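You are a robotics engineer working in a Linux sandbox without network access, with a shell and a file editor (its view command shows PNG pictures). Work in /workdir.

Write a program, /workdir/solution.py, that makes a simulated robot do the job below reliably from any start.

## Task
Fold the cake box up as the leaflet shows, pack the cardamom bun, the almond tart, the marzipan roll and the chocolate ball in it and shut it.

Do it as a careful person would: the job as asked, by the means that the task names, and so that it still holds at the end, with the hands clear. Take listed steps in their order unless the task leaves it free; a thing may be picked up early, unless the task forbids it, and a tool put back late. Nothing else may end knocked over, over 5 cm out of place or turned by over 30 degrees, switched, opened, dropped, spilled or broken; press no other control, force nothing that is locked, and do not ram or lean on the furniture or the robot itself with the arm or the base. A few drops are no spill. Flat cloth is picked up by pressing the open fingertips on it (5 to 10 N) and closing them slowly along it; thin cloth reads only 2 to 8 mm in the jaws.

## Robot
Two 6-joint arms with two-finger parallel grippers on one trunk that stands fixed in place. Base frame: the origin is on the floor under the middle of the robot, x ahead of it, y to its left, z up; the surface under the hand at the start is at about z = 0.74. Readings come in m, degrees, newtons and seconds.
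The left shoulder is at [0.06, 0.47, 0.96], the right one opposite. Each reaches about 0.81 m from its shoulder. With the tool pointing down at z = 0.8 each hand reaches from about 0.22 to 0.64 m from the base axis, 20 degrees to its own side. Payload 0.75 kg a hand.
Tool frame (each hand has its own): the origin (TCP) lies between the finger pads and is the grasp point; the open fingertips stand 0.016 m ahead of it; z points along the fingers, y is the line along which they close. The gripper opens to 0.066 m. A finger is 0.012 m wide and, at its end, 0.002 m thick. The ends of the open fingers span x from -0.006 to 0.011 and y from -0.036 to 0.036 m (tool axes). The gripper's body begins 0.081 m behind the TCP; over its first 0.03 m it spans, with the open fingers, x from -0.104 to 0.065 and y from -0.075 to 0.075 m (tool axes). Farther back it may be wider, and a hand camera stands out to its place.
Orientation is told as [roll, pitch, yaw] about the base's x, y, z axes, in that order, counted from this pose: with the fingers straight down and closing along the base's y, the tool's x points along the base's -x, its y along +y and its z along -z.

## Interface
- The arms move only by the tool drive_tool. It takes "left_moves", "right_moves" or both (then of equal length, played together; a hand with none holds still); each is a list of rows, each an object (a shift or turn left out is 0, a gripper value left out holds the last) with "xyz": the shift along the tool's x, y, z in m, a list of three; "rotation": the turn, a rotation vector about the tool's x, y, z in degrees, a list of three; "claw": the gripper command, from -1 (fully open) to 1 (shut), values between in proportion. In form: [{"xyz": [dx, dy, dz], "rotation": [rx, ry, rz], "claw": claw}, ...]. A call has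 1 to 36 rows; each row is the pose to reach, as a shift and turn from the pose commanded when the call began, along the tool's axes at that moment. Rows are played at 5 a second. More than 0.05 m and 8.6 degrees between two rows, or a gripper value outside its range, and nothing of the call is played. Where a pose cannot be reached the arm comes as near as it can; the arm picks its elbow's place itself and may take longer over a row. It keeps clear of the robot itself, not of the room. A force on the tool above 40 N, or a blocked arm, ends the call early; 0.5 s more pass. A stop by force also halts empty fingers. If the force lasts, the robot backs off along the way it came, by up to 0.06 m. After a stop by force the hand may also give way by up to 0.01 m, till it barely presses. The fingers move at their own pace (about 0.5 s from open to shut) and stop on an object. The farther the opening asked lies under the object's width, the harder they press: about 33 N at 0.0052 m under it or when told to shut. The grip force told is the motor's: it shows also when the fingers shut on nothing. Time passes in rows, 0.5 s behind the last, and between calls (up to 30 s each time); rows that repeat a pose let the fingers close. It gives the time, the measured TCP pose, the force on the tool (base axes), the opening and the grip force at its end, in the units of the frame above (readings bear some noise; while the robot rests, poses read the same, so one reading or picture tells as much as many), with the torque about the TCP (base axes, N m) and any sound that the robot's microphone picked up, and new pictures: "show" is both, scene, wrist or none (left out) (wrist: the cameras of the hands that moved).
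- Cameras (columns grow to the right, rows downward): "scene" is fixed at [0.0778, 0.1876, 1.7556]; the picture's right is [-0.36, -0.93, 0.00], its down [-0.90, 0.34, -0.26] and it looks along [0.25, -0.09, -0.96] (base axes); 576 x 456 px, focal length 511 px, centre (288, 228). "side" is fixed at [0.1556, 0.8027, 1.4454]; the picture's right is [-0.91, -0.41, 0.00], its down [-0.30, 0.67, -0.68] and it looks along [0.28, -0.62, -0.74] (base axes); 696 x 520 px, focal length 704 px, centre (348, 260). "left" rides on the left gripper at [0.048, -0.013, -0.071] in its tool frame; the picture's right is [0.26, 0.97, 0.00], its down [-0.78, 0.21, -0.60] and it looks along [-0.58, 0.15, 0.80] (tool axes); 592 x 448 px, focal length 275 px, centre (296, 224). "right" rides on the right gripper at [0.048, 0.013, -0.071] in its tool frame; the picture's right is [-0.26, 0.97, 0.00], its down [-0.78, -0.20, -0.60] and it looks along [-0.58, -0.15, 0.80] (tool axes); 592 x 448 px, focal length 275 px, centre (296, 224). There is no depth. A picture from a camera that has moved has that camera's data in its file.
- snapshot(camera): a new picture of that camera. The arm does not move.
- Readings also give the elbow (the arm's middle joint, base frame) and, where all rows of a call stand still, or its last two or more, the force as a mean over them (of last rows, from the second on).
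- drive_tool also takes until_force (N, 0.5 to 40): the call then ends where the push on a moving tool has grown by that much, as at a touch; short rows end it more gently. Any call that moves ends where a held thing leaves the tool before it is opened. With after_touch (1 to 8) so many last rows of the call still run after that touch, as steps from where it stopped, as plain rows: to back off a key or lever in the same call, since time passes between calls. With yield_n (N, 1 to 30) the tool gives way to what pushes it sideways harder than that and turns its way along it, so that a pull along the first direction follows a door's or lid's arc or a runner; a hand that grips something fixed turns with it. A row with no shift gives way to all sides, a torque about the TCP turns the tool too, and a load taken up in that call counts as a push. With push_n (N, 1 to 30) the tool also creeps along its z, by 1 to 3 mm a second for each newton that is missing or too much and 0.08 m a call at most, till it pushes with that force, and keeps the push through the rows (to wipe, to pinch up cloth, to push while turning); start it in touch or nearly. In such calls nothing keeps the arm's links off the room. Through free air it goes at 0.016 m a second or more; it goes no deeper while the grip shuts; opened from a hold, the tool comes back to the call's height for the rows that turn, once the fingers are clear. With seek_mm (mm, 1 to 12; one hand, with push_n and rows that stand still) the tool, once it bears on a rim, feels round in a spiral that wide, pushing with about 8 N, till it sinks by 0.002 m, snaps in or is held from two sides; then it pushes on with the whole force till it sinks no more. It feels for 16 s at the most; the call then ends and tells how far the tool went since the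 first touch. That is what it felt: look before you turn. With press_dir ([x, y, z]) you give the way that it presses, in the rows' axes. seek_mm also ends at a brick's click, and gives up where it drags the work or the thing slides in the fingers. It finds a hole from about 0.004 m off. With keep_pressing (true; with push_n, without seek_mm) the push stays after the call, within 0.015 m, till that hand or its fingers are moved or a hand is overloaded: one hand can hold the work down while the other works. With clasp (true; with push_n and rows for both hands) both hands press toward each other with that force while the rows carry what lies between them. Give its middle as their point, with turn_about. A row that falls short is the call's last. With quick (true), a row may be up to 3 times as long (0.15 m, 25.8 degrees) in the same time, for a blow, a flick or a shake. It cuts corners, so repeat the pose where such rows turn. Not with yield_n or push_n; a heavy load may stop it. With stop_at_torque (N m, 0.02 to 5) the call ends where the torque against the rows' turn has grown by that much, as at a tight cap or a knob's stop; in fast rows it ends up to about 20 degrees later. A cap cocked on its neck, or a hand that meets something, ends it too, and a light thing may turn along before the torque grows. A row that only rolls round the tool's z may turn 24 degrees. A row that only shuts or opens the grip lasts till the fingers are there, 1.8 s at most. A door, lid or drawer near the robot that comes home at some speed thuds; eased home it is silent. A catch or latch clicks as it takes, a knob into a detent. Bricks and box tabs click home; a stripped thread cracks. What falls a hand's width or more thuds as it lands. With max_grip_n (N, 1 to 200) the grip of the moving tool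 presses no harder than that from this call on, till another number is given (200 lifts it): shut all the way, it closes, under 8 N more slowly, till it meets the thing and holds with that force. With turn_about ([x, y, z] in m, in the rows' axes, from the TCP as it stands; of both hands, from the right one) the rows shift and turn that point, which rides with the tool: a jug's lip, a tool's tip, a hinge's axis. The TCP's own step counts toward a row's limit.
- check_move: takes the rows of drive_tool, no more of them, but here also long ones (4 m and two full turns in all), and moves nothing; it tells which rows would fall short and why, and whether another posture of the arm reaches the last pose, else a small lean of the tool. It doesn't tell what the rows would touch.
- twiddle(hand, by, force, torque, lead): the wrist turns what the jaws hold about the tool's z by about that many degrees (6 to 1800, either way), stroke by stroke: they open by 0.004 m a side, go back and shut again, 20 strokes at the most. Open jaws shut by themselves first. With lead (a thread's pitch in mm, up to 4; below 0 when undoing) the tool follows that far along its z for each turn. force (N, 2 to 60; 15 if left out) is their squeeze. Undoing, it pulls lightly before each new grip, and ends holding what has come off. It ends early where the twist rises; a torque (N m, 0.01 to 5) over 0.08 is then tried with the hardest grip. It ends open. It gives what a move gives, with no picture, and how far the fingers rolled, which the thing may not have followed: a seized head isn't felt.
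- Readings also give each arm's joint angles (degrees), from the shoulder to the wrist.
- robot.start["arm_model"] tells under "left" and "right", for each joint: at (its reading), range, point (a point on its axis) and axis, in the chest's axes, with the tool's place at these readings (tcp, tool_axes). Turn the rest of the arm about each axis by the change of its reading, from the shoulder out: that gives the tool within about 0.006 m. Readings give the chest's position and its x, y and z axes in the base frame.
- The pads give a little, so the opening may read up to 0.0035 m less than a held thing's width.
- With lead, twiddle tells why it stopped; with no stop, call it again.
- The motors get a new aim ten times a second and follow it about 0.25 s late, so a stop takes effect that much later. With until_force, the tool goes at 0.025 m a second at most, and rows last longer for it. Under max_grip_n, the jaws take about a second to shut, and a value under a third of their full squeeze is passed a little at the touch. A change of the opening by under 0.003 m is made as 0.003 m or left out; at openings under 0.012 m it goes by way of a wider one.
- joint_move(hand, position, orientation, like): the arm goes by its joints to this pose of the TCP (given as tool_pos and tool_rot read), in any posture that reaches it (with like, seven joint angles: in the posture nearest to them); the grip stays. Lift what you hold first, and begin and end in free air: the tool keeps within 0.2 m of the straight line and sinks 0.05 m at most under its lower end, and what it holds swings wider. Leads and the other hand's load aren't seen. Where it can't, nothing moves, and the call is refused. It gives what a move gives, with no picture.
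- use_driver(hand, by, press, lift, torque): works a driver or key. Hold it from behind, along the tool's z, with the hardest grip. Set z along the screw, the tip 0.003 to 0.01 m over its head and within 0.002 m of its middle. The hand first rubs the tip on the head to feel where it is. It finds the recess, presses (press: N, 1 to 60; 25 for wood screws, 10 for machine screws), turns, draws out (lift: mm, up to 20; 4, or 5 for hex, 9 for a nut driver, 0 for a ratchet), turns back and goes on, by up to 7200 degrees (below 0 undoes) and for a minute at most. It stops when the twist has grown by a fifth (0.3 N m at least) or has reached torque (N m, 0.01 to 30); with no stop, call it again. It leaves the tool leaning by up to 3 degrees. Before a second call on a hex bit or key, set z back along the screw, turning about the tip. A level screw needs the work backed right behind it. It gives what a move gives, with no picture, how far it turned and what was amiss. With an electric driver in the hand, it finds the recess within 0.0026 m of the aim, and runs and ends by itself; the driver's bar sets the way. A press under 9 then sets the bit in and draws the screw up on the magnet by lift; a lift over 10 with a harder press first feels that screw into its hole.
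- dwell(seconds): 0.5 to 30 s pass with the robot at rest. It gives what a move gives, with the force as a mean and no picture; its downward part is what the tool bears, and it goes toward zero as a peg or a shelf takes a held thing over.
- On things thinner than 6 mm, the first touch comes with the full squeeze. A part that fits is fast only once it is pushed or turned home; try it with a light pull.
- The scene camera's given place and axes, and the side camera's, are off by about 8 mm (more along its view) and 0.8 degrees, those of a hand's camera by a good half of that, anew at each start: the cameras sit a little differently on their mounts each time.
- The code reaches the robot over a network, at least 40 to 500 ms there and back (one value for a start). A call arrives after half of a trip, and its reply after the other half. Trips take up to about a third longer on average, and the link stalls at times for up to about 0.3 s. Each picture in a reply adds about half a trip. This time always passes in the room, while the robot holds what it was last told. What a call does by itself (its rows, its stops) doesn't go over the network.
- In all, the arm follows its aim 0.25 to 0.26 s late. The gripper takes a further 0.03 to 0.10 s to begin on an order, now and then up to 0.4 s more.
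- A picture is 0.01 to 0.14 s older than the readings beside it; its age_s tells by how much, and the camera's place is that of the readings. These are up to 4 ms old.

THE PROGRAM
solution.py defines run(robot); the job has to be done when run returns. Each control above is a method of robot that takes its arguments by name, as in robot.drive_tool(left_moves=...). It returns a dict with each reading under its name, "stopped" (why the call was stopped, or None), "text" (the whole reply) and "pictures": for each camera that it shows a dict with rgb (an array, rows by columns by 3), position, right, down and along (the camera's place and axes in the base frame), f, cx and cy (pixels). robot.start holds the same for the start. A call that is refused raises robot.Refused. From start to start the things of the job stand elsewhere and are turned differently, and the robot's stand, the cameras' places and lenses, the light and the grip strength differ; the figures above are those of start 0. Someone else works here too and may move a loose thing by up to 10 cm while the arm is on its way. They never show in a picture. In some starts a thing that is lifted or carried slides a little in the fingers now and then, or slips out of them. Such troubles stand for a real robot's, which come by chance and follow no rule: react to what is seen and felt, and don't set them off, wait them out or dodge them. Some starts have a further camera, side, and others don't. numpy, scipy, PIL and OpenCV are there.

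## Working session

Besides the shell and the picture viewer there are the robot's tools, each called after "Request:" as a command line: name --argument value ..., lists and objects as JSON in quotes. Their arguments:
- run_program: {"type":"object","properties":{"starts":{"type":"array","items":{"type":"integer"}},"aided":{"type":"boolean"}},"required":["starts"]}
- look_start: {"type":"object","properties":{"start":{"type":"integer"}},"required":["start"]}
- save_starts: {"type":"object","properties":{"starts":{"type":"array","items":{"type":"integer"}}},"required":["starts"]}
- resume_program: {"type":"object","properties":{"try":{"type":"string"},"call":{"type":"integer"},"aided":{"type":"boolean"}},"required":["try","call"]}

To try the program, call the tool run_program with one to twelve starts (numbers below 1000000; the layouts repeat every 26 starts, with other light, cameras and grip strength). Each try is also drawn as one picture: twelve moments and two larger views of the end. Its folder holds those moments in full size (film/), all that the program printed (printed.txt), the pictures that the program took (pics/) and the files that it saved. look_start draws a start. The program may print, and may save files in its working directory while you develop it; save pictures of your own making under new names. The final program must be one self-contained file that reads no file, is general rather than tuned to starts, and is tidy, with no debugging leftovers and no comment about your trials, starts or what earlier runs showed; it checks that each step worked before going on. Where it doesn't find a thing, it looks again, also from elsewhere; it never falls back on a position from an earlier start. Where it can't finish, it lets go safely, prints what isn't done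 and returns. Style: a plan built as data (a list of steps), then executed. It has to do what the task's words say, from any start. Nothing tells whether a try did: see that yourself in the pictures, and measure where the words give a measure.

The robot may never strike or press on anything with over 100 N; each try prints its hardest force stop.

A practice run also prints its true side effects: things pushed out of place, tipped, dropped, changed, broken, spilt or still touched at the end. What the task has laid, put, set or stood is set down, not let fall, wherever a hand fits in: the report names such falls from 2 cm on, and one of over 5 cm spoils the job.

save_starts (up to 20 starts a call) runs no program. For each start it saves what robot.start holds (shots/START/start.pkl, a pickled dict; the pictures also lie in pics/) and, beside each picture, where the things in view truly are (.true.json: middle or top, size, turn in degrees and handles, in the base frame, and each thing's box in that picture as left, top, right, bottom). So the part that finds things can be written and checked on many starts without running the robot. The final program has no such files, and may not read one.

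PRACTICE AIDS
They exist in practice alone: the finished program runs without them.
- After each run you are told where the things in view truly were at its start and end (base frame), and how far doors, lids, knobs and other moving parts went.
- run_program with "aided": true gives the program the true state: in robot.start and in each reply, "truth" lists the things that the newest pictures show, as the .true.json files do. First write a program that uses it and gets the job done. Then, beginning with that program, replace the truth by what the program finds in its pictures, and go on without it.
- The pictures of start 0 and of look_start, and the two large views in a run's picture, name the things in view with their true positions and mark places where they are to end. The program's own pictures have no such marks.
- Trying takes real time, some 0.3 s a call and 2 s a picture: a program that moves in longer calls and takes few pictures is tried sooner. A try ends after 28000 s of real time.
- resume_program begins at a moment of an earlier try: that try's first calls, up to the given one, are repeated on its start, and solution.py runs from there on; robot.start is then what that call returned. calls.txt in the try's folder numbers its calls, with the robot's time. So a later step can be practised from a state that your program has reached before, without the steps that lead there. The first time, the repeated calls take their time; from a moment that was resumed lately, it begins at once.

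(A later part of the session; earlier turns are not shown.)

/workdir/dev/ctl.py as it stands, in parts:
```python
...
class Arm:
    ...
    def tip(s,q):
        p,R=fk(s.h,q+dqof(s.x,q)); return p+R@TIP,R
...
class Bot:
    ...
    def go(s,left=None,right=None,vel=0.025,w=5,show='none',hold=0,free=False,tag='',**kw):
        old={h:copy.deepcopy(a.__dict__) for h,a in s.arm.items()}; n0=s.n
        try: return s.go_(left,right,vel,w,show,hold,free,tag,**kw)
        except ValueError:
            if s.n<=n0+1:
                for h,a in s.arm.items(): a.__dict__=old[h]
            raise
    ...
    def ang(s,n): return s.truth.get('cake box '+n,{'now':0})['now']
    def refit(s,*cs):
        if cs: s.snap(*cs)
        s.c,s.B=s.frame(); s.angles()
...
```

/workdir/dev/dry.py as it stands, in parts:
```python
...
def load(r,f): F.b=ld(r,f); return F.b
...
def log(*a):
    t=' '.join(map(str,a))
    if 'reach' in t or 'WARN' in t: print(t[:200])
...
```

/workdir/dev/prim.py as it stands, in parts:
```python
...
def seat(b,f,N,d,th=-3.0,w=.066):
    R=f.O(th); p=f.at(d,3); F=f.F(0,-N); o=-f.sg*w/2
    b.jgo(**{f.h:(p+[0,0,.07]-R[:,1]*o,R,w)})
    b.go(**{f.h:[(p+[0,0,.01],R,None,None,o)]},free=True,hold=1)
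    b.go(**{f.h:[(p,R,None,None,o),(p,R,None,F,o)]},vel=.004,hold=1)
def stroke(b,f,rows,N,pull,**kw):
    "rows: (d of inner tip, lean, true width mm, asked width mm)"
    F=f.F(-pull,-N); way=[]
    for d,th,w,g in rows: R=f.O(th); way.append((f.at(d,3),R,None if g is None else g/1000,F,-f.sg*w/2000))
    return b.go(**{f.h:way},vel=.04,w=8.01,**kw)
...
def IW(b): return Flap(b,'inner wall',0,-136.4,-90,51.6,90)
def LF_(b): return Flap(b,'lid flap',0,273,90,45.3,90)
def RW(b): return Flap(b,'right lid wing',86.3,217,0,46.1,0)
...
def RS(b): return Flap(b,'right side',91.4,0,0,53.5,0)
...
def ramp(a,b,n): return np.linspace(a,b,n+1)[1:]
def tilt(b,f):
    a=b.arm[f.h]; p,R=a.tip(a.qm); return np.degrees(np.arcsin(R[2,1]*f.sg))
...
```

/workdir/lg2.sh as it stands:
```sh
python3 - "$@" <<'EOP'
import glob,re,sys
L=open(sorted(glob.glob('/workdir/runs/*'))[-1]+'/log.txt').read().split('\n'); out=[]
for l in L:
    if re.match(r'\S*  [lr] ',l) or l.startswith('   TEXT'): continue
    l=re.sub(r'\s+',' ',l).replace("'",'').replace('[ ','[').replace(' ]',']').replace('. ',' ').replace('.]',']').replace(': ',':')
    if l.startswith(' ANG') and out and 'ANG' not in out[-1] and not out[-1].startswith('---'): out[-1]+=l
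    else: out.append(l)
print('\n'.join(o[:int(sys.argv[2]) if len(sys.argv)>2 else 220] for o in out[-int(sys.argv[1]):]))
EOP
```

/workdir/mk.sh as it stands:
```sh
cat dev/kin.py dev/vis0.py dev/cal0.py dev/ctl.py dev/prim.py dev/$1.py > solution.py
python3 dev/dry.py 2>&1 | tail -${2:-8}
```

```bash
cd /workdir; cat dev/ctl.py dev/prim.py dev/e21.py
```

```text
import copy
LOG=open('log.txt','w')
def log(*a): print(*a,file=LOG,flush=True)
def claw(w): return float(np.clip(1-2*w/0.066,-1,1))
BAND=np.radians([0.17,1.1,0.45,0.25,0.4,0.3])
KP=np.array([43,265,227,10.4,37,10.4])
class Arm:
    push=np.zeros(3)
    def __init__(s,h,r):
        s.h=h; s.read(r); s.q=s.qm.copy(); s.lag=np.zeros(6); s.bias=np.zeros(6); s.cmd=fk(h,s.q); s.moved=np.zeros(6); s.x=np.zeros(18); s.des=s.tip(s.q)
    def tip(s,q):
        p,R=fk(s.h,q+dqof(s.x,q)); return p+R@TIP,R
    def read(s,r):
        h=s.h; s.p=np.array(r[h+'_tool_pos']); s.R=rpy2R(r[h+'_tool_rot']); q=qread(h,r); q2=ik(h,s.p,s.R,q)
        s.qm=q2 if q2 is not None and np.abs(q2-q).max()<0.004 else q
        s.F=np.array(r[h+'_ft_force']); s.w=r[h+'_width']; s.gf=r[h+'_finger_force']
    def toq(s,p,R):
        q=ik(s.h,p-R@TIP,R,s.q)
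        if q is not None: q=q-dqof(s.x,q)
        if q is None or (q<QLO).any() or (q>QHI).any(): raise ValueError(f'{s.h} out of reach {p} {None if q is None else np.degrees(q)}')
        return q
    def step(s,p,R,F=None,off=0):
        q=s.toq(p,R); d=q-s.q; s.moved+=np.abs(d); s.lag=np.clip(s.lag+4*d,-BAND,BAND); s.q=q; s.des=(p,R)
        ff=0 if F is None else fk(s.h,q,True).T@np.r_[F,np.cross(R@(TIP+[0,off,0]),F)]/KP
        s.push=np.zeros(3) if F is None else F
        return fk(s.h,np.clip(q+s.lag-s.bias+ff,QLO,QHI))
class Bot:
    def __init__(s, robot):
        s.r=robot; s.arm={h:Arm(h,robot.start) for h in SH}; s.truth={}; s.take(robot.start); s.n=0; s.shots=[]; s.c,s.B=s.frame()
    def take(s,r):
        s.last=r
        for a in s.arm.values():
            if 'left_tool_pos' in r: a.read(r)
        for t in r.get('truth') or []: s.truth[t['name']]=t
        if r.get('truth') and r.get('pictures'): s.fresh={t['name']:t for t in r['truth']}
    def poses(s,h,way,vel,w):
        "way points: (p,R,grip,F,off): p is the place of the point `off` along tool y from the tips' middle"
        p,R=s.arm[h].des; out=[]; F=s.arm[h].push
        for q in way:
            p1,R1=np.array(q[0],float),q[1]; g=q[2] if len(q)>2 else None; F1=np.array(q[3],float) if len(q)>3 and q[3] is not None else np.zeros(3); off=q[4] if len(q)>4 else 0
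            d=rvec(R.T@R1); p=p+R[:,1]*off
            n=max(1,int(np.ceil(max(np.linalg.norm(p1-p)/vel,np.linalg.norm(d)/w)-1e-6)))
            for i in range(1,n+1): Ri=R@rv(d*i/n); out.append((p+(p1-p)*i/n-Ri[:,1]*off,Ri,g,F+(F1-F)*i/n,off))
            p,R,F=p1-R1[:,1]*off,R1,F1
        return out
    def go(s,left=None,right=None,vel=0.025,w=5,show='none',hold=0,free=False,tag='',**kw):
        old={h:copy.deepcopy(a.__dict__) for h,a in s.arm.items()}; n0=s.n
        try: return s.go_(left,right,vel,w,show,hold,free,tag,**kw)
        except ValueError:
            if s.n<=n0+1:
                for h,a in s.arm.items(): a.__dict__=old[h]
            raise
    def go_(s,left,right,vel,w,show,hold,free,tag,**kw):
        P={h:s.poses(h,wy,vel,w) for h,wy in (('left',left),('right',right)) if wy}
        n=max(len(v) for v in P.values())+hold
        for h in P:
            P[h]+= [P[h][-1]]*(n-len(P[h])); a=s.arm[h]; a.moved[:]=0
            a.off=P[h][-1][4]; P[h]=[a.step(p,R,F,o)+(g,) for p,R,g,F,o in P[h]]
        while True:
            bad=None; prev={h:s.arm[h].cmd+(None,) for h in P}
            for i in range(len(P[h])):
                if any(np.linalg.norm(P[h][i][0]-prev[h][0])>0.049 or np.linalg.norm(rvec(prev[h][1].T@P[h][i][1]))>8.4 for h in P): bad=i; break
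                prev={h:P[h][i] for h in P}
            if bad is None: break
            for h in P:
                (p0,Ra,g0),(p1,Rb,g1)=prev[h],P[h][bad]; P[h].insert(bad,((p0+p1)/2,Ra@rv(rvec(Ra.T@Rb)/2),g1))
        n=len(P[h])
        j=0
        while j<n:
            a={}; i=j; j=i+1
            while j<min(n,i+36) and all(np.linalg.norm(rvec(s.arm[h].cmd[1].T@P[h][j][1]))<150 for h in P): j+=1
            for h in P:
                p0,Rc=s.arm[h].cmd; rr=[]
                for p,R,g in P[h][i:j]:
                    row={'xyz':(Rc.T@(p-p0)).tolist(),'rotation':rvec(Rc.T@R).tolist()}
                    if g is not None: row['claw']=claw(g)
                    rr.append(row)
                a[h+'_moves']=rr
            t=s.r.check_move(**a)['text']; s.n+=1
            if 'short' in t: raise ValueError(tag+' '+t[:300])
            if show!='none' and j>=n: a['show']=show
            r=s.r.drive_tool(**a,**kw); s.take(r); s.n+=1; s.keep(r)
            for h in P: s.arm[h].cmd=P[h][i:j][-1][:2]
            extra=[l for l in r['text'].split('\n') if not l.startswith(('left','right','time_s','chest','stops so far')) or 'short' in l]
            if extra: log('   TEXT',extra)
            if r['stopped']:
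                log('STOP',r['stopped'])
                for h in P:
                    a=s.arm[h]; a.q=a.qm.copy(); a.lag[:]=0; a.bias[:]=0; a.cmd=fk(h,a.q); a.des=a.tip(a.q)
                break
        for h in P:
            a=s.arm[h]; p,R=a.tip(a.qm)
            log(s.n,tag,h[0],r['time_s'],np.round(s.B.T@(p+R[:,1]*np.sign(a.off)*a.w/2-s.c)*1000,1),'e',np.round(s.B.T@(p-a.des[0])*1000,1),np.round(s.B.T@rvec(R@a.des[1].T),1),'F',np.round(s.B.T@a.F),'w',a.w,a.gf)
            if free: a.bias+=np.where(a.moved>BAND,0.4,0)*(a.qm-a.q)
        return r
    def keep(s,r):
        for c,p in (r.get('pictures') or {}).items():
            s.shots.append(dict(p,cam=c,n=s.n,q={h:a.qm for h,a in s.arm.items()},lag={h:a.lag.copy() for h,a in s.arm.items()},w={h:a.w for h,a in s.arm.items()},truth=dict(s.truth)))
    def snap(s,*cs):
        for c in cs: r=s.r.snapshot(camera=c); s.take(r); s.n+=1; s.keep(r)
        return r['pictures'][c]
    def frame(s):
        T=s.fresh; flat=lambda *ns: all(abs(s.ang(n))<2.5 for n in ns); A=[];P=[];D=[]
        K={'right side':(91.4,0,-90),'left side':(-91.4,0,90),'front wall':(0,-76.5,180),'back wall':(0,76.6,0)}
        if flat('front wall'): K['wall top']=(0,-129.7,180)
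        if flat('back wall'): K['lid']=(0,130,0)
        if flat('back wall','lid'): K.update({'right lid wing':(86.3,201.5,-90),'left lid wing':(-86.3,201.5,90),'lid flap':(0,273,0)})
        if 'cake box' in T: A.append(0); P.append(complex(*T['cake box']['centre'][:2])); D.append(np.exp(1j*np.radians(T['cake box']['yaw'])))
        for k,(x,y,a) in K.items():
            t=T.get('cake box '+k)
            if t: A.append(complex(x,y)/1000); P.append(complex(*t['pivot'][:2])); D.append(complex(*t['axis'][:2])*np.exp(-1j*np.radians(a)))
        if not A: return s.c,s.B
        A=np.array(A);P=np.array(P); r=((P-P.mean())*np.conj(A-A.mean())).sum()+np.mean(D)*.015; r/=abs(r); c=P.mean()-r*A.mean()
        return np.array([c.real,c.imag,0.74]),Rz(np.angle(r))
    def angles(s):
        log('  ANG',{''.join(w[0] for w in n[9:].split()):t['now'] for n,t in s.truth.items() if 'now' in t and abs(t['now'])>1.4}, np.round(s.frame()[0][:2]*1000),round(rvec(s.frame()[1])[2],1),s.truth['cake box']['tilt'] or '')
    def dump(s): pickle.dump(s.shots,open('shots.pkl','wb'))
    def W(s,x,y,z): return s.c+s.B@np.array([x,y,z])/1000
    def O(s,z,y): return s.B@axes(z,y)
    def jgo(s,show='none',**goal):
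        way={}; Q={h:(s.arm[h].q.copy(),s.arm[h].toq(*g[:2])) for h,g in goal.items()}
        n=int(max(np.abs(b-a).max() for a,b in Q.values())/0.08)+1
        for h,(a,b) in Q.items(): way[h]=[s.arm[h].tip(a+(b-a)*i/n)+tuple(goal[h][2:]) for i in range(1,n+1)]
        return s.go(**way,free=True,hold=1,vel=0.04,w=7.5,show=show)
    def sync(s,h,up=0.02):
        a=s.arm[h]; p=a.p+[0,0,up]; R=a.R; r=s.r.joint_move(hand=h,position=p.tolist(),orientation=Rot.from_matrix(R@R0.T).as_euler('xyz',degrees=True).tolist()); s.take(r); s.n+=1
        a.cmd=(p,R); a.q=ik(h,p,R,a.qm); a.lag[:]=0; a.bias[:]=0; a.des=a.tip(a.q); a.push=np.zeros(3); log('SYNC',a.p-p)
    def dwell(s,t): s.take(s.r.dwell(seconds=t)); s.n+=1
    def ang(s,n): return s.truth.get('cake box '+n,{'now':0})['now']
    def refit(s,*cs):
        if cs: s.snap(*cs)
        s.c,s.B=s.frame(); s.angles()
    def save(s,name):
        pickle.dump(dict(arm={h:a.__dict__ for h,a in s.arm.items()},truth=s.truth,n=s.n,c=s.c,B=s.B),open(name+'.ck','wb')); log('CHECKPOINT',name,s.n)
def load(robot,f):
    d=pickle.load(open('/workdir/runs/'+f+'.ck','rb')); b=Bot.__new__(Bot); b.r=robot; b.shots=[]; b.arm={}
    for h,v in d.pop('arm').items(): b.arm[h]=Arm.__new__(Arm); b.arm[h].__dict__=v
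    b.__dict__.update(d); b.fresh=b.truth; return b
def lean(az,a,spin):
    "tool leaning by a toward azimuth az (the way it points); spin = heading of tool y"
    return rv(a*np.array([np.sin(np.radians(az)),-np.cos(np.radians(az)),0]))@rv([0,0,spin-90])@R0
def prefix(robot):
    b=Bot(robot); W=b.W; B=b.B
    park={'left':(np.array([0.30,0.42,0.98]),R0),'right':(np.array([0.30,-0.35,0.98]),R0)}
    b.jgo(**park); b.snap('scene','side')
    for p,R in [(W(50,150,130),lean(0,0,0)),(W(60,60,110),lean(-90,30,30)),(W(60,-60,100),lean(-60,20,90)),(W(20,60,110),lean(180,25,90)),(W(-40,120,130),lean(180,15,170)),(W(40,200,130),lean(90,15,140))]:
        b.jgo(left=(p,B@R,0.066),show='wrist')
    b.jgo(left=park['left'])
    for p,R in [(W(60,-120,130),lean(90,15,90)),(W(60,-20,100),lean(70,40,130)),(W(0,-30,110),lean(110,30,180)),(W(20,-80,90),lean(90,35,60)),(W(-20,-160,110),lean(90,5,170))]:
        b.jgo(right=(p,B@R,0.066),show='wrist')
    for h,a in b.arm.items(): a.x=calibrate(h,[p for p in b.shots if p['cam']==h],b.c,b.B); a.des=a.tip(a.q)
    b.save('cal'); return b

def at(p,R,side,w):
    "tool tip-centre when the finger on `side` (+-1 along tool y) has its tip at p"
    return p-R[:,1]*side*w/2
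def cs(a): return np.cos(np.radians(a)),np.sin(np.radians(a))
class Flap:
    def __init__(s,b,name,x,y,az,L,spin,h='left'):
        s.b=b; s.h=h; s.name=name; s.H=np.array([x,y,1.5]); s.az=az; s.u=np.r_[cs(az),0]; s.L=L; s.spin=spin; s.sg=1 if cs(az-spin)[0]>0 else -1
    def at(s,d,z): return s.b.W(*(s.H+s.u*d+[0,0,z-1.5]))
    def on(s,a,r): c,n=cs(a); return s.at(r*c,1.5+r*n)
    def O(s,a): return s.b.B@lean(s.az,a,s.spin)
    def F(s,d,z): return s.b.B@(s.u*d+[0,0,z])
def drag(b,goal,yaw,N=10,h='left',pt=(20,0),spin=0):
    W=b.W; R=b.B@lean(0,0,spin); p=W(*pt,3); F=[0,0,-N]
    b.jgo(**{h:(p+[0,0,.07],R,0.066)}); b.go(**{h:[(p+[0,0,.01],R)]},free=True,hold=1)
    b.go(**{h:[(p,R),(p,R,None,F)]},vel=.004,hold=1)
    b.c=np.array([*goal,0.74]); b.B=rv([0,0,yaw]); R=b.B@lean(0,0,spin); p=W(*pt,3)
    b.go(**{h:[(p,R,None,F)]},vel=.012,w=3,hold=2,tag='drag')
    b.go(**{h:[(p,R),(p+[0,0,.08],R)]},hold=1); b.refit('scene')
def seat(b,f,N,d,th=-3.0,w=.066):
    R=f.O(th); p=f.at(d,3); F=f.F(0,-N); o=-f.sg*w/2
    b.jgo(**{f.h:(p+[0,0,.07]-R[:,1]*o,R,w)})
    b.go(**{f.h:[(p+[0,0,.01],R,None,None,o)]},free=True,hold=1)
    b.go(**{f.h:[(p,R,None,None,o),(p,R,None,F,o)]},vel=.004,hold=1)
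def stroke(b,f,rows,N,pull,**kw):
    "rows: (d of inner tip, lean, true width mm, asked width mm)"
    F=f.F(-pull,-N); way=[]
    for d,th,w,g in rows: R=f.O(th); way.append((f.at(d,3),R,None if g is None else g/1000,F,-f.sg*w/2000))
    return b.go(**{f.h:way},vel=.04,w=8.01,**kw)
def letgo(b,f,d,th,N):
    w=b.arm['left'].w*1000
    stroke(b,f,[(d,th,x,x) for x in np.arange(w+7,66,7)]+[(d,th,66,66)],N*.6,0,max_grip_n=30)
    o=-f.sg*.033; p=f.at(d,3)
    b.go(left=[(p,f.O(th),None,None,o),(p+[0,0,.04],f.O(th-10),None,None,o),(p+[0,0,.075],f.O(0),None,None,o)],show='wrist'); b.refit()
def lift(b,f,N=18,pull=2,G=11,top=45):
    c=cs(b.ang(f.name))[0]; d=f.L*c-63; seat(b,f,N,d)
    stroke(b,f,[(d,-3,65,0)],N,0,hold=5,max_grip_n=4,tag='touch')
    w0=b.arm['left'].w*1000; rows=[]; th=-3; w=w0
    for i in range(20):
        w=max(w-3.1,f.L*c-2); g=w-1.5 if w>f.L*c-2 else 0
        if i: th=min(top,th+7)
        rows.append((d+w0-w-.5*i,th,w,g))
        if th==top: break
    stroke(b,f,rows,N,pull,max_grip_n=G,hold=1,show='wrist',tag='lean'); b.angles()
    letgo(b,f,rows[-1][0],top,N)
def IW(b): return Flap(b,'inner wall',0,-136.4,-90,51.6,90)
def LF_(b): return Flap(b,'lid flap',0,273,90,45.3,90)
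def RW(b): return Flap(b,'right lid wing',86.3,217,0,46.1,0)
def LW(b): return Flap(b,'left lid wing',-86.3,217,180,46.1,0)
def RS(b): return Flap(b,'right side',91.4,0,0,53.5,0)
def LS(b): return Flap(b,'left side',-91.4,0,180,53.5,0)
def press(b,h,p,R,w,N):
    b.jgo(**{h:(p+[0,0,.07],R,w)}); b.go(**{h:[(p+[0,0,.01],R)]},free=True,hold=1)
    b.go(**{h:[(p,R),(p,R,None,[0,0,-N])]},vel=.004,hold=1,tag='press')
def unpress(b,h,up=.08):
    p,R=b.arm[h].des; b.go(**{h:[(p,R),(p+[0,0,up],R)]},hold=1)
def slide(b,h,goal,yaw,N=12):
    p,R=b.arm[h].des; B=rv([0,0,yaw]); c=np.array([*goal,.74]); p1=c+B@b.B.T@(p-b.c); R1=B@b.B.T@R; F=np.array([0,0,-N]); u=unit(p1-p)*N*.2
    b.go(**{h:[(p,R,None,F+u),(p1,R1,None,F+u),(p1,R1,None,F)]},vel=.012,w=3,hold=2,tag='slide'); b.refit('scene')

def ramp(a,b,n): return np.linspace(a,b,n+1)[1:]
def tilt(b,f):
    a=b.arm[f.h]; p,R=a.tip(a.qm); return np.degrees(np.arcsin(R[2,1]*f.sg))
def crease(b,f,N=14,top=55,end=47,G=7,cycles=3,show='wrist',drop=1.7):
    L=f.L; A=b.arm[f.h]; d=-7; w=min(66,L+12); want=-np.degrees(drop/(L-d)); a0=want; seat(b,f,N,d,a0,w/1000)
    for i in range(4):
        e=want-tilt(b,f)
        if abs(e)<.35: break
        a0+=np.clip(e*1.2,-1.5,1.5); stroke(b,f,[(d,a0,w,None)],N,0,hold=1)
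    log('level',i,round(a0,1),round(tilt(b,f),1)); rho=0
    for k in range(cycles):
        w1=L*cs(rho)[0]-d
        stroke(b,f,[(d,a0,w,0),(d,a0,(w+w1)/2,0),(d,a0,w1,0)],N,0,hold=4,tag=f'touch t{tilt(b,f):.1f}',max_grip_n=G); w=A.w*1000; g=w-1.5
        stroke(b,f,[(d,a,w,g) for a in np.r_[ramp(a0,10,4),ramp(10,top,7)]],N,0,hold=3,show=show,tag='lean',max_grip_n=200); b.angles()
        w=min(66,w+4); stroke(b,f,[(d,a,w,w) for a in ramp(top,a0,8)],N,0,hold=1,show=show); b.angles(); rho=b.ang(f.name)
    if rho>30:
        w=L*cs(rho)[0]-d; ws=ramp(w,6,10); an=[0,0,0,5,12,19,26,33,40,end]
        for j,i in ((0,3),(3,7),(7,10)):
            stroke(b,f,[(d,a,x,x-1) for a,x in zip(an[j:i],ws[j:i])],N,0,hold=1,show=show,tag='shut'); b.angles()
        b.dwell(5)
        stroke(b,f,[(d,a,x,x) for a,x in zip(ramp(end,5,6),ramp(6,40,6))],N*.5,0); w=40
    stroke(b,f,[(d,2,w,w)],0,0); p,R=A.des; b.go(**{f.h:[(p+[0,0,.075],R)]},show=show,hold=1); b.refit('scene')
def level(b,f,N,d,w,drop):
    want=-np.degrees(drop/(f.L-d)); a0=want; seat(b,f,N,d,a0,w/1000)
    for i in range(4):
        e=want-tilt(b,f)
        if abs(e)<.3: break
        a0+=np.clip(e*1.2,-1.5,1.5); stroke(b,f,[(d,a0,w,None)],N,0,hold=1)
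    return a0
def run(robot):
    b=load(robot,'021_start19/dragged'); b.refit('scene'); A=b.arm['left']
    for N,G,d,drop,n in ((18,0,-5,2.2,0),(14,7,-5,2.4,2),(14,5,-5,2.4,2),(14,3.5,-5,2.4,2),(14,7,2,2.4,2),(14,5,2,2.4,2),(14,3.5,2,2.4,2),(14,5,-1,1.6,2),(14,5,-1,3,2),(8,5,-1,2.4,2),(14,5,-1,2.4,6),(14,9,-1,2.4,2)):
        f=RS(b); f.H[1]=20; L=f.L; w=min(66,L-d+6); w1=L-d
        a0=level(b,f,N,d,w,drop); t0=tilt(b,f); lg=log; globals()['log']=lambda *a:None
        stroke(b,f,[(d,a0,w,0),(d,a0,(w+w1)/2,0),(d,a0,w1,0)],N,0,hold=6,max_grip_n=G or 5); w=A.w*1000; o=[f'{w:.1f}/{A.gf}',f't{t0:.1f}>{tilt(b,f):.1f}']
        if not G:
            for g in (7,9,11,13,16): stroke(b,f,[(d,a0,w,0)],N,0,hold=2,max_grip_n=g,show='wrist'); o.append(f'{A.w*1000:.1f}/{A.gf}')
        else:
            stroke(b,f,[(d,a,w,None) for a in ramp(a0,11,n)],N,0,hold=1,show='wrist'); o+=[f'{A.w*1000:.1f}/{A.gf}',b.ang(f.name)]
            b.dwell(1.5); b.snap('left'); o+=[f'{A.w*1000:.1f}/{A.gf}',b.ang(f.name)]
        w=max(A.w*1000,20)+6; stroke(b,f,[(d,4,w,w),(d,2,w,w)],0,0,hold=1,max_grip_n=30); p,R=A.des; b.go(left=[(p+[0,0,.05],R)]); b.refit('scene')
        globals()['log']=lg; log('---',N,G,d,drop,n,*o,np.round(b.c[:2]*1000),b.ang(f.name))
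```

Request:
resume_program --try "021_start19" --call 33 --aided true

```text
start 19: the program ran to its end; ended at 358 s after 225 calls; force stops 0; side effects: none; picture: runs/032_start19/film.png
truly, at the start (base frame, m): cake box middle [0.314, 0.13, 0.741], turned -5.0 degrees; cardamom bun middle [0.374, -0.297, 0.757], turned 47.0 degrees; cake box inside top [0.314, 0.132, 0.743], turned -5.0 degrees; almond tart middle [0.364, -0.173, 0.757], turned 131.0 degrees; marzipan roll middle [0.304, -0.236, 0.756], turned 142.0 degrees; chocolate ball middle [0.433, -0.238, 0.759], turned 47.0 degrees; cake box front wall middle [0.305, 0.027, 0.741], turned to -0.0 degrees (shut 90.0, open 0.0); cake box wall top middle [0.303, -0.002, 0.741], turned to -0.0 degrees (shut 90.0, open 0.0); cake box right front ear middle [0.423, 0.018, 0.741], turned to -0.0 degrees (shut 90.0, open 0.0); cake box right side middle [0.432, 0.12, 0.741], turned to -0.0 degrees (shut 90.0, open 0.0); cake box inner wall middle [0.3, -0.032, 0.741], turned to -0.0 degrees (shut 90.0, open 0.0); cake box left front ear middle [0.188, 0.038, 0.741], turned to -0.0 degrees (shut 90.0, open 0.0); cake box back wall middle [0.323, 0.233, 0.741], turned to -0.0 degrees (shut 90.0, open 0.0); cake box left side middle [0.196, 0.14, 0.741], turned to -0.0 degrees (shut 90.0, open 0.0); cake box right back ear middle [0.44, 0.223, 0.741], turned to 0.0 degrees (shut 90.0, open 0.0); cake tray middle [0.367, -0.235, 0.745], turned 47.0 degrees
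truly, at the end (base frame, m): cake box middle [0.375, 0.13, 0.742], turned 10.0 degrees; cardamom bun middle [0.374, -0.297, 0.757], turned 47.0 degrees; cake box inside top [0.374, 0.132, 0.743], turned 10.0 degrees; almond tart middle [0.364, -0.173, 0.757], turned 131.0 degrees; marzipan roll middle [0.304, -0.236, 0.756], turned 142.0 degrees; chocolate ball middle [0.433, -0.238, 0.759], turned 47.0 degrees; cake box right side middle [0.491, 0.15, 0.742], turned to 0.0 degrees (shut 90.0, open 0.0); cake box right back ear middle [0.474, 0.251, 0.742], turned to 0.1 degrees (shut 90.0, open 0.0); cake box right front ear middle [0.508, 0.049, 0.742], turned to 0.0 degrees (shut 90.0, open 0.0); cake box leaflet middle [0.643, 0.17, 0.873], turned -82.0 degrees; cake box back wall middle [0.357, 0.232, 0.742], turned to 0.0 degrees (shut 90.0, open 0.0); cake box front wall middle [0.392, 0.029, 0.742], turned to 0.0 degrees (shut 90.0, open 0.0); cake box right lid wing middle [0.446, 0.35, 0.742], turned to 0.0 degrees (shut 90.0, open 0.0); cake box wall top middle [0.397, -0.001, 0.742], turned to -0.0 degrees (shut 90.0, open 0.0); cake box inner wall middle [0.402, -0.03, 0.742], turned to 0.0 degrees (shut 90.0, open 0.0); cake box lid middle [0.341, 0.329, 0.742], turned to -0.0 degrees (shut 90.0, open 0.0)
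truly, parts that move: cake box front wall turns from 90 (shut) to 0 (open) degrees: -0 at the start, -0 to -0 on the way, 0 at the end; cake box wall top turns from 90 (shut) to 0 (open) degrees: -0 at the start, -0 to -0 on the way, -0 at the end; cake box right front ear turns from 90 (shut) to 0 (open) degrees: -0 at the start, -0 to -0 on the way, 0 at the end; cake box right side turns from 90 (shut) to 0 (open) degrees: -0 at the start, -0 to 14.2 on the way, 0 at the end; cake box inner wall turns from 90 (shut) to 0 (open) degrees: -0 at the start, -0 to -0 on the way, 0 at the end; cake box left front ear turns from 90 (shut) to 0 (open) degrees: -0 at the start, -0 to -0 on the way, -0 at the end; cake box back wall turns from 90 (shut) to 0 (open) degrees: -0 at the start, -0 to -0 on the way, 0 at the end; cake box left side turns from 90 (shut) to 0 (open) degrees: -0 at the start, -0 to -0 on the way, 0 at the end
```

```bash
cd /workdir; ./lg2.sh 40
```

```text
 ANG {} [384 138] 0.9 
--- 18 0 -5 2.2 0 59.1/7.0 t-2.0>-1.7 59.1/7.4 53.2/5.8 49.8/10.7 49.8/10.9 49.6/16.6 [379 137] 0.0
--- 14 7 -5 2.4 2 58.3/6.0 t-2.3>-1.7 41.4/0.1 0.0 0.0/3.1 0.0 [382 136] 0.0
--- 14 5 -5 2.4 2 56.5/5.2 t-2.3>-1.6 55.6/3.1 14.2 55.6/3.1 14.2 [376 136] 0.2
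--- 14 3.5 -5 2.4 2 57.1/3.0 t-2.1>-1.8 42.8/0.7 0.0 4.0/0.1 0.0 [378 136] 0.0
--- 14 7 2 2.4 2 50.8/7.0 t-2.4>-2.0 50.1/5.9 13.0 50.1/5.7 13.2 [373 136] 0.0
--- 14 5 2 2.4 2 49.3/4.4 t-2.4>-1.9 49.0/4.0 12.7 49.0/4.3 12.7 [371 135] 0.0
--- 14 3.5 2 2.4 2 47.4/4.3 t-2.4>-2.0 31.6/0.0 0.0 0.0/15.4 0.0 [372 134] 0.0
--- 14 5 -1 1.6 2 55.0/5.8 t-1.6>-1.0 37.6/0.4 0.9 0.0/8.9 0.9 [376 134] 0.9
--- 14 5 -1 3 2 50.3/4.9 t-3.0>-2.5 50.3/4.3 13.3 50.3/4.6 13.3 [372 132] 0.1
--- 8 5 -1 2.4 2 51.3/4.6 t-2.7>-2.3 32.3/0.1 0.0 0.0/1.2 0.0 [373 132] 0.0
--- 14 5 -1 2.4 6 53.9/5.6 t-2.4>-1.8 39.1/0.1 0.0 0.0/22.6 0.0 [378 132] 0.0
--- 14 9 -1 2.4 2 53.4/7.4 t-2.4>-2.0 51.2/8.1 12.9 51.2/7.5 12.8 [375 130] 0.0
```

```bash
cd /workdir; ls runs/032_start19/pics | head -30; cat dev/crop.py
```

```text
049_scene.json
049_scene.png
050_scene.json
050_scene.png
064_left.json
064_left.png
066_left.json
066_left.png
068_left.json
068_left.png
071_left.json
071_left.png
073_left.json
073_left.png
079_scene.json
079_scene.png
091_left.json
091_left.png
093_left.json
093_left.png
099_scene.json
099_scene.png
113_left.json
113_left.png
115_left.json
115_left.png
120_scene.json
120_scene.png
133_left.json
133_left.png
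import sys,os
from PIL import Image, ImageDraw
x0,y0,x1,y1,k,cols=map(int,sys.argv[1:7]); F=sys.argv[7:]; W,H=(x1-x0)*k,(y1-y0)*k
M=Image.new('RGB',(W*cols,H*((len(F)+cols-1)//cols)))
for i,f in enumerate(F):
    im=Image.open(f).convert('RGB').crop((x0,y0,x1,y1)).resize((W,H),Image.BICUBIC); ImageDraw.Draw(im).text((3,3),os.path.basename(f),fill=(255,0,0)); M.paste(im,((i%cols)*W,(i//cols)*H))
M.save('/workdir/v/a.png')
```

```bash
cd /workdir; P=runs/032_start19/pics; python3 dev/crop.py 100 150 500 380 2 2 $P/064_left.png $P/066_left.png $P/068_left.png $P/073_left.png $P/091_left.png $P/113_left.png
```

```text
(no output)
```

View /workdir/v/a.png

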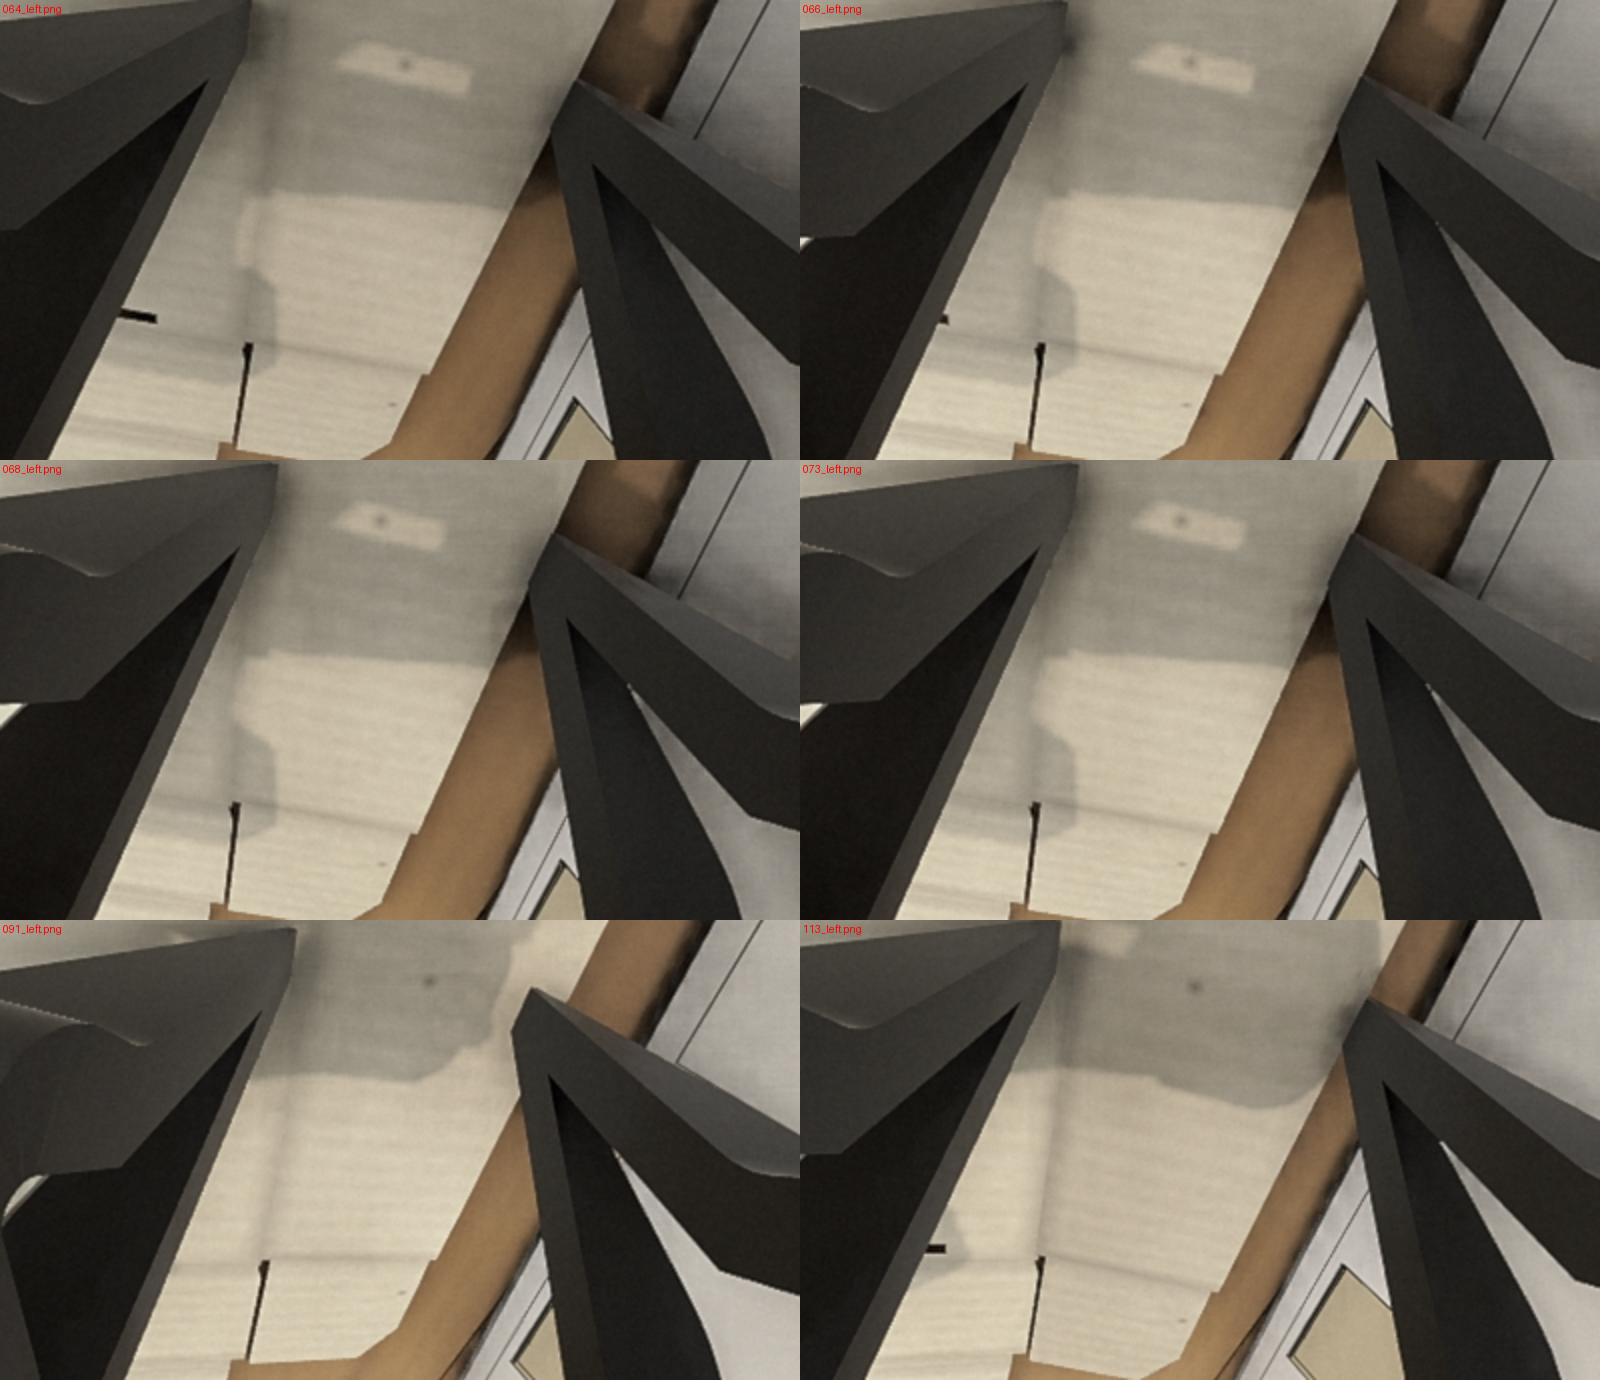

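```bash
cd /workdir
cat > dev/e22.py <<'E'
def level(b,f,N,d,w,drop):
    want=-np.degrees(drop/(f.L-d)); a0=want; seat(b,f,N,d,a0,w/1000)
    for i in range(4):
        e=want-tilt(b,f)
        if abs(e)<.3: break
        a0+=np.clip(e*1.2,-1.5,1.5); stroke(b,f,[(d,a0,w,None)],N,0,hold=1)
    return a0
def run(robot):
    b=load(robot,'021_start19/dragged'); b.refit('scene'); A=b.arm['left']
    for F,N,G,d,drop,tops in ((RS,14,13,-4,2.4,[11]),(RS,14,13,-4,2.4,[11]),(RS,14,16,-4,2.4,[11]),(RS,10,11,-4,2.4,[11]),(RS,14,13,-4,3,[11]),(RS,14,13,-4,1.8,[11]),
        (RS,14,13,-4,2.4,[11,22,33,44,52]),(IW,14,13,-4,2.4,[11,22,33,44,52]),(LF_,14,13,-4,2.4,[11,22,33,44,52]),(RW,14,13,-4,2.4,[11,22,33,44,52])):
        f=F(b); L=f.L; w=min(66,L-d+6); w1=L-d
        if F==RS: f.H[1]=20
        a0=level(b,f,N,d,w,drop); t0=tilt(b,f); lg=log; globals()['log']=lambda *a:None
        stroke(b,f,[(d,a0,w,0),(d,a0,(w+w1)/2,0),(d,a0,w1,0),(d/2+1,a0,w1+d/2-1,0),(2,a0,L-2,0)],N,0,hold=8,max_grip_n=G); w=A.w*1000; o=[f'{w:.1f}/{A.gf}',f't{t0:.1f}>{tilt(b,f):.1f}']
        for top in tops:
            stroke(b,f,[(2,a,w,None) for a in ramp(a0,top,3)],N,0,hold=1,show='wrist'); o+=[f'| {A.w*1000:.1f}/{A.gf}',b.ang(f.name)]; a0=top
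            if A.w<.02: break
        w=min(66,max(A.w*1000,20)+8); stroke(b,f,[(2,a,w,w) for a in [a0,*ramp(a0,2,int(a0/8)+1)]],0,0,hold=1,max_grip_n=30); p,R=A.des; b.go(left=[(p+[0,0,.06],R)],show='wrist'); b.refit('scene')
        globals()['log']=lg; log('---',F.__name__,N,G,d,drop,*o,np.round(b.c[:2]*1000),b.ang(f.name))
E
./mk.sh e22
```

```text
    ~~~~~^^^^^^^^^^^^^^^^^^^^^^^^^^^^^^^^^^^^
  File "solution.py", line 273, in jgo
    way={}; Q={h:(s.arm[h].q.copy(),s.arm[h].toq(*g[:2])) for h,g in goal.items()}
                                    ~~~~~~~~~~~~^^^^^^^^
  File "solution.py", line 172, in toq
    if q is None or (q<QLO).any() or (q>QHI).any(): raise ValueError(f'{s.h} out of reach {p} {None if q is None else np.degrees(q)}')
                                                    ^^^^^^^^^^^^^^^^^^^^^^^^^^^^^^^^^^^^^^^^^^^^^^^^^^^^^^^^^^^^^^^^^^^^^^^^^^^^^^^^^^
ValueError: left out of reach [ 0.3943 -0.0268  0.8117] None
```

```bash
cd /workdir; sed -i 's/(IW,14,13,-4,2.4,\[11,22,33,44,52\]),//' dev/e22.py; ./mk.sh e22
```

```text
dry ok 128 s
```

Request:
resume_program --try "021_start19" --call 33 --aided true

```text
start 19: the program ran to its end; ended at 291 s after 156 calls; force stops 0; side effects: none; picture: runs/033_start19/film.png
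truly, at the start (base frame, m): cake box middle [0.314, 0.13, 0.741], turned -5.0 degrees; cardamom bun middle [0.374, -0.297, 0.757], turned 47.0 degrees; cake box inside top [0.314, 0.132, 0.743], turned -5.0 degrees; almond tart middle [0.364, -0.173, 0.757], turned 131.0 degrees; marzipan roll middle [0.304, -0.236, 0.756], turned 142.0 degrees; chocolate ball middle [0.433, -0.238, 0.759], turned 47.0 degrees; cake box front wall middle [0.305, 0.027, 0.741], turned to -0.0 degrees (shut 90.0, open 0.0); cake box wall top middle [0.303, -0.002, 0.741], turned to -0.0 degrees (shut 90.0, open 0.0); cake box right front ear middle [0.423, 0.018, 0.741], turned to -0.0 degrees (shut 90.0, open 0.0); cake box right side middle [0.432, 0.12, 0.741], turned to -0.0 degrees (shut 90.0, open 0.0); cake box inner wall middle [0.3, -0.032, 0.741], turned to -0.0 degrees (shut 90.0, open 0.0); cake box left front ear middle [0.188, 0.038, 0.741], turned to -0.0 degrees (shut 90.0, open 0.0); cake box back wall middle [0.323, 0.233, 0.741], turned to -0.0 degrees (shut 90.0, open 0.0); cake box left side middle [0.196, 0.14, 0.741], turned to -0.0 degrees (shut 90.0, open 0.0); cake box right back ear middle [0.44, 0.223, 0.741], turned to 0.0 degrees (shut 90.0, open 0.0); cake tray middle [0.367, -0.235, 0.745], turned 47.0 degrees
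truly, at the end (base frame, m): cake box middle [0.34, 0.128, 0.742], turned 6.0 degrees; cardamom bun middle [0.374, -0.297, 0.757], turned 47.0 degrees; cake box inside top [0.34, 0.13, 0.743], turned 6.0 degrees; almond tart middle [0.364, -0.173, 0.757], turned 131.0 degrees; marzipan roll middle [0.304, -0.236, 0.756], turned 142.0 degrees; chocolate ball middle [0.433, -0.238, 0.759], turned 47.0 degrees; cake box right lid wing middle [0.427, 0.342, 0.742], turned to 0.0 degrees (shut 90.0, open 0.0); cake box right back ear middle [0.448, 0.241, 0.742], turned to 0.4 degrees (shut 90.0, open 0.0); cake box lid middle [0.321, 0.328, 0.741], turned to 0.0 degrees (shut 90.0, open 0.0); cake box lid flap middle [0.312, 0.42, 0.75], turned to 23.2 degrees (shut 90.0, open 0.0); cake box back wall middle [0.33, 0.231, 0.742], turned to -0.0 degrees (shut 90.0, open 0.0); cake box right side middle [0.458, 0.139, 0.742], turned to 0.0 degrees (shut 90.0, open 0.0); cake box left lid wing middle [0.214, 0.321, 0.742], turned to 0.8 degrees (shut 90.0, open 0.0); cake tray middle [0.367, -0.235, 0.745], turned 47.0 degrees; cake box left back ear middle [0.213, 0.219, 0.742], turned to 0.0 degrees (shut 90.0, open 0.0); cake box leaflet middle [0.643, 0.17, 0.873], turned -82.0 degrees
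truly, parts that move: cake box front wall turns from 90 (shut) to 0 (open) degrees: -0 at the start, -0 to 0.1 on the way, 0 at the end; cake box wall top turns from 90 (shut) to 0 (open) degrees: -0 at the start, -0 to -0 on the way, -0 at the end; cake box right front ear turns from 90 (shut) to 0 (open) degrees: -0 at the start, -0 to 0.1 on the way, 0.1 at the end; cake box right side turns from 90 (shut) to 0 (open) degrees: -0 at the start, -0 to 13.1 on the way, 0 at the end; cake box inner wall turns from 90 (shut) to 0 (open) degrees: -0 at the start, -0 to -0 on the way, -0 at the end; cake box left front ear turns from 90 (shut) to 0 (open) degrees: -0 at the start, -0 to -0 on the way, -0 at the end; cake box back wall turns from 90 (shut) to 0 (open) degrees: -0 at the start, -0.1 to 0.1 on the way, -0 at the end; cake box left side turns from 90 (shut) to 0 (open) degrees: -0 at the start, -0 to 0.1 on the way, 0.1 at the end
```

```bash
cd /workdir; ./lg2.sh 40 220
```

```text
 ANG {} [384 138] 0.9 
--- RS 14 13 -4 2.4 51.0/12.7 t-2.3>-2.1 | 32.3/1.0 -0.0 [381 138] 0.0
--- RS 14 13 -4 2.4 50.3/12.9 t-2.3>-2.2 | 49.9/13.1 12.8 [377 137] 0.1
--- RS 14 16 -4 2.4 45.7/14.1 t-2.5>-2.4 | 16.6/0.2 -0.0 [371 137] 0.0
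--- RS 10 11 -4 2.4 49.9/8.8 t-2.3>-2.3 | 49.8/11.0 13.1 [368 136] 0.1
--- RS 14 13 -4 3 47.4/12.0 t-2.9>-3.0 | 28.6/0.1 -0.0 [360 134] 0.0
--- RS 14 13 -4 1.8 49.6/13.7 t-1.6>-1.8 | 20.8/0.6 -0.0 [359 134] 0.0
--- RS 14 13 -4 2.4 49.6/13.8 t-2.2>-1.8 | 30.9/0.1 -0.0 | 0.0/22.3 -0.0 [350 132] 0.0
--- LF_ 14 13 -4 2.4 48.6/12.8 t-3.0>-2.9 | 42.1/13.0 13.4 | 42.1/13.0 23.6 | 42.0/12.7 34.0 | 42.0/13.1 44.3 | 41.8/12.0 52.3 [345 132] 23.2
--- RW 14 13 -4 2.4 45.3/12.3 t-2.5>-2.9 | 26.0/0.1 0.0 | 0.0/18.0 -0.0 [340 128] 0.0
```

```bash
cd /workdir; cat > dev/e23.py <<'E'
def level(b,f,N,d,w,drop):
    want=-np.degrees(drop/(f.L-d)); a0=want; seat(b,f,N,d,a0,w/1000)
    for i in range(4):
        e=want-tilt(b,f)
        if abs(e)<.3: break
        a0+=np.clip(e*1.2,-1.5,1.5); stroke(b,f,[(d,a0,w,None)],N,0,hold=1)
    return a0
def st(b,f):
    a=b.arm[f.h]; p,R=a.tip(a.qm); pi=p-R[:,1]*f.sg*a.w/2; po=p+R[:,1]*f.sg*a.w/2
    return f'{a.w*1000:.1f}/{a.gf:.0f} z{(pi[2]-.74)*1000:.1f},{(po[2]-.74)*1000:.1f} F{a.F[2]:.0f}|'
def run(robot):
    b=load(robot,'021_start19/dragged'); b.refit('scene'); A=b.arm['left']
    slow=[[0,-1,0,1,2.5,5],[11]]
    for F,N,N2,G,d,drop,steps in [(RS,14,14,12,-4,2.4,1)]*4+[(RS,14,24,12,-4,2.4,0)]*4+[(RS,14,24,12,-4,2.4,1)]*2:
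        f=F(b); L=f.L; w=min(66,L-d+6); w1=L-d
        if F==RS: f.H[1]=20
        a0=level(b,f,N,d,w,drop); t0=tilt(b,f); lg=log; globals()['log']=lambda *a:None; o=[st(b,f)]
        stroke(b,f,[(d,a0,w,0),(d,a0,(w+w1)/2,0),(d,a0,w1,0),(d/2+1,a0,w1+d/2-1,0),(2,a0,L-2,0)],N,0,hold=8,max_grip_n=G); w=A.w*1000; o+=[st(b,f)]
        if N2!=N: stroke(b,f,[(2,a0,w,None)],N2,0,hold=1); o+=[st(b,f)]
        if steps:
            for da in (.7,1.4,2.2,3.2,5):
                stroke(b,f,[(2,a0+da,w,None)],N2,0); o+=[st(b,f)]
                if A.gf<3: break
            a0+=da
        stroke(b,f,[(2,a,w,None) for a in ramp(a0,11,3)],N2,0,hold=1,show='wrist'); o+=[st(b,f),b.ang(f.name)]; a0=11
        w=min(66,max(A.w*1000,20)+8); stroke(b,f,[(2,a,w,w) for a in [a0,*ramp(a0,2,int(a0/8)+1)]],0,0,hold=1,max_grip_n=30); p,R=A.des; b.go(left=[(p+[0,0,.06],R)]); b.refit('scene')
        globals()['log']=lg; log('---',N2,*o,np.round(b.c[:2]*1000))
E
./mk.sh e23
```

```text
dry ok 150 s
```

Request:
resume_program --try "021_start19" --call 33 --aided true

```text
start 19: the program ran to its end; ended at 345 s after 239 calls; force stops 0; side effects: none; picture: runs/034_start19/film.png
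truly, at the start (base frame, m): cake box middle [0.314, 0.13, 0.741], turned -5.0 degrees; cardamom bun middle [0.374, -0.297, 0.757], turned 47.0 degrees; cake box inside top [0.314, 0.132, 0.743], turned -5.0 degrees; almond tart middle [0.364, -0.173, 0.757], turned 131.0 degrees; marzipan roll middle [0.304, -0.236, 0.756], turned 142.0 degrees; chocolate ball middle [0.433, -0.238, 0.759], turned 47.0 degrees; cake box front wall middle [0.305, 0.027, 0.741], turned to -0.0 degrees (shut 90.0, open 0.0); cake box wall top middle [0.303, -0.002, 0.741], turned to -0.0 degrees (shut 90.0, open 0.0); cake box right front ear middle [0.423, 0.018, 0.741], turned to -0.0 degrees (shut 90.0, open 0.0); cake box right side middle [0.432, 0.12, 0.741], turned to -0.0 degrees (shut 90.0, open 0.0); cake box inner wall middle [0.3, -0.032, 0.741], turned to -0.0 degrees (shut 90.0, open 0.0); cake box left front ear middle [0.188, 0.038, 0.741], turned to -0.0 degrees (shut 90.0, open 0.0); cake box back wall middle [0.323, 0.233, 0.741], turned to -0.0 degrees (shut 90.0, open 0.0); cake box left side middle [0.196, 0.14, 0.741], turned to -0.0 degrees (shut 90.0, open 0.0); cake box right back ear middle [0.44, 0.223, 0.741], turned to 0.0 degrees (shut 90.0, open 0.0); cake tray middle [0.367, -0.235, 0.745], turned 47.0 degrees
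truly, at the end (base frame, m): cake box middle [0.365, 0.137, 0.742], turned 6.0 degrees; cardamom bun middle [0.374, -0.297, 0.757], turned 47.0 degrees; cake box inside top [0.365, 0.139, 0.743], turned 6.0 degrees; almond tart middle [0.364, -0.173, 0.757], turned 131.0 degrees; marzipan roll middle [0.304, -0.236, 0.756], turned 142.0 degrees; chocolate ball middle [0.433, -0.238, 0.759], turned 47.0 degrees; cake box right side middle [0.483, 0.15, 0.742], turned to 0.1 degrees (shut 90.0, open 0.0); cake box right back ear middle [0.472, 0.252, 0.742], turned to 0.1 degrees (shut 90.0, open 0.0); cake box right front ear middle [0.493, 0.048, 0.742], turned to 0.0 degrees (shut 90.0, open 0.0); cake box leaflet middle [0.643, 0.17, 0.873], turned -82.0 degrees; cake box back wall middle [0.354, 0.24, 0.742], turned to 0.0 degrees (shut 90.0, open 0.0); cake box front wall middle [0.376, 0.035, 0.742], turned to 0.1 degrees (shut 90.0, open 0.0); cake box right lid wing middle [0.45, 0.352, 0.742], turned to 0.0 degrees (shut 90.0, open 0.0); cake box wall top middle [0.379, 0.005, 0.742], turned to 0.0 degrees (shut 90.0, open 0.0); cake box inner wall middle [0.382, -0.024, 0.742], turned to -0.0 degrees (shut 90.0, open 0.0); cake box lid middle [0.344, 0.338, 0.742], turned to -0.0 degrees (shut 90.0, open 0.0)
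truly, parts that move: cake box front wall turns from 90 (shut) to 0 (open) degrees: -0 at the start, -0 to 0.1 on the way, 0.1 at the end; cake box wall top turns from 90 (shut) to 0 (open) degrees: -0 at the start, -0 to -0 on the way, 0 at the end; cake box right front ear turns from 90 (shut) to 0 (open) degrees: -0 at the start, -0 to -0 on the way, 0 at the end; cake box right side turns from 90 (shut) to 0 (open) degrees: -0 at the start, -0 to 13.6 on the way, 0.1 at the end; cake box inner wall turns from 90 (shut) to 0 (open) degrees: -0 at the start, -0 to -0 on the way, -0 at the end; cake box left front ear turns from 90 (shut) to 0 (open) degrees: -0 at the start, -0 to -0 on the way, -0 at the end; cake box back wall turns from 90 (shut) to 0 (open) degrees: -0 at the start, -0 to -0 on the way, 0 at the end; cake box left side turns from 90 (shut) to 0 (open) degrees: -0 at the start, -0 to -0 on the way, 0 at the end
```

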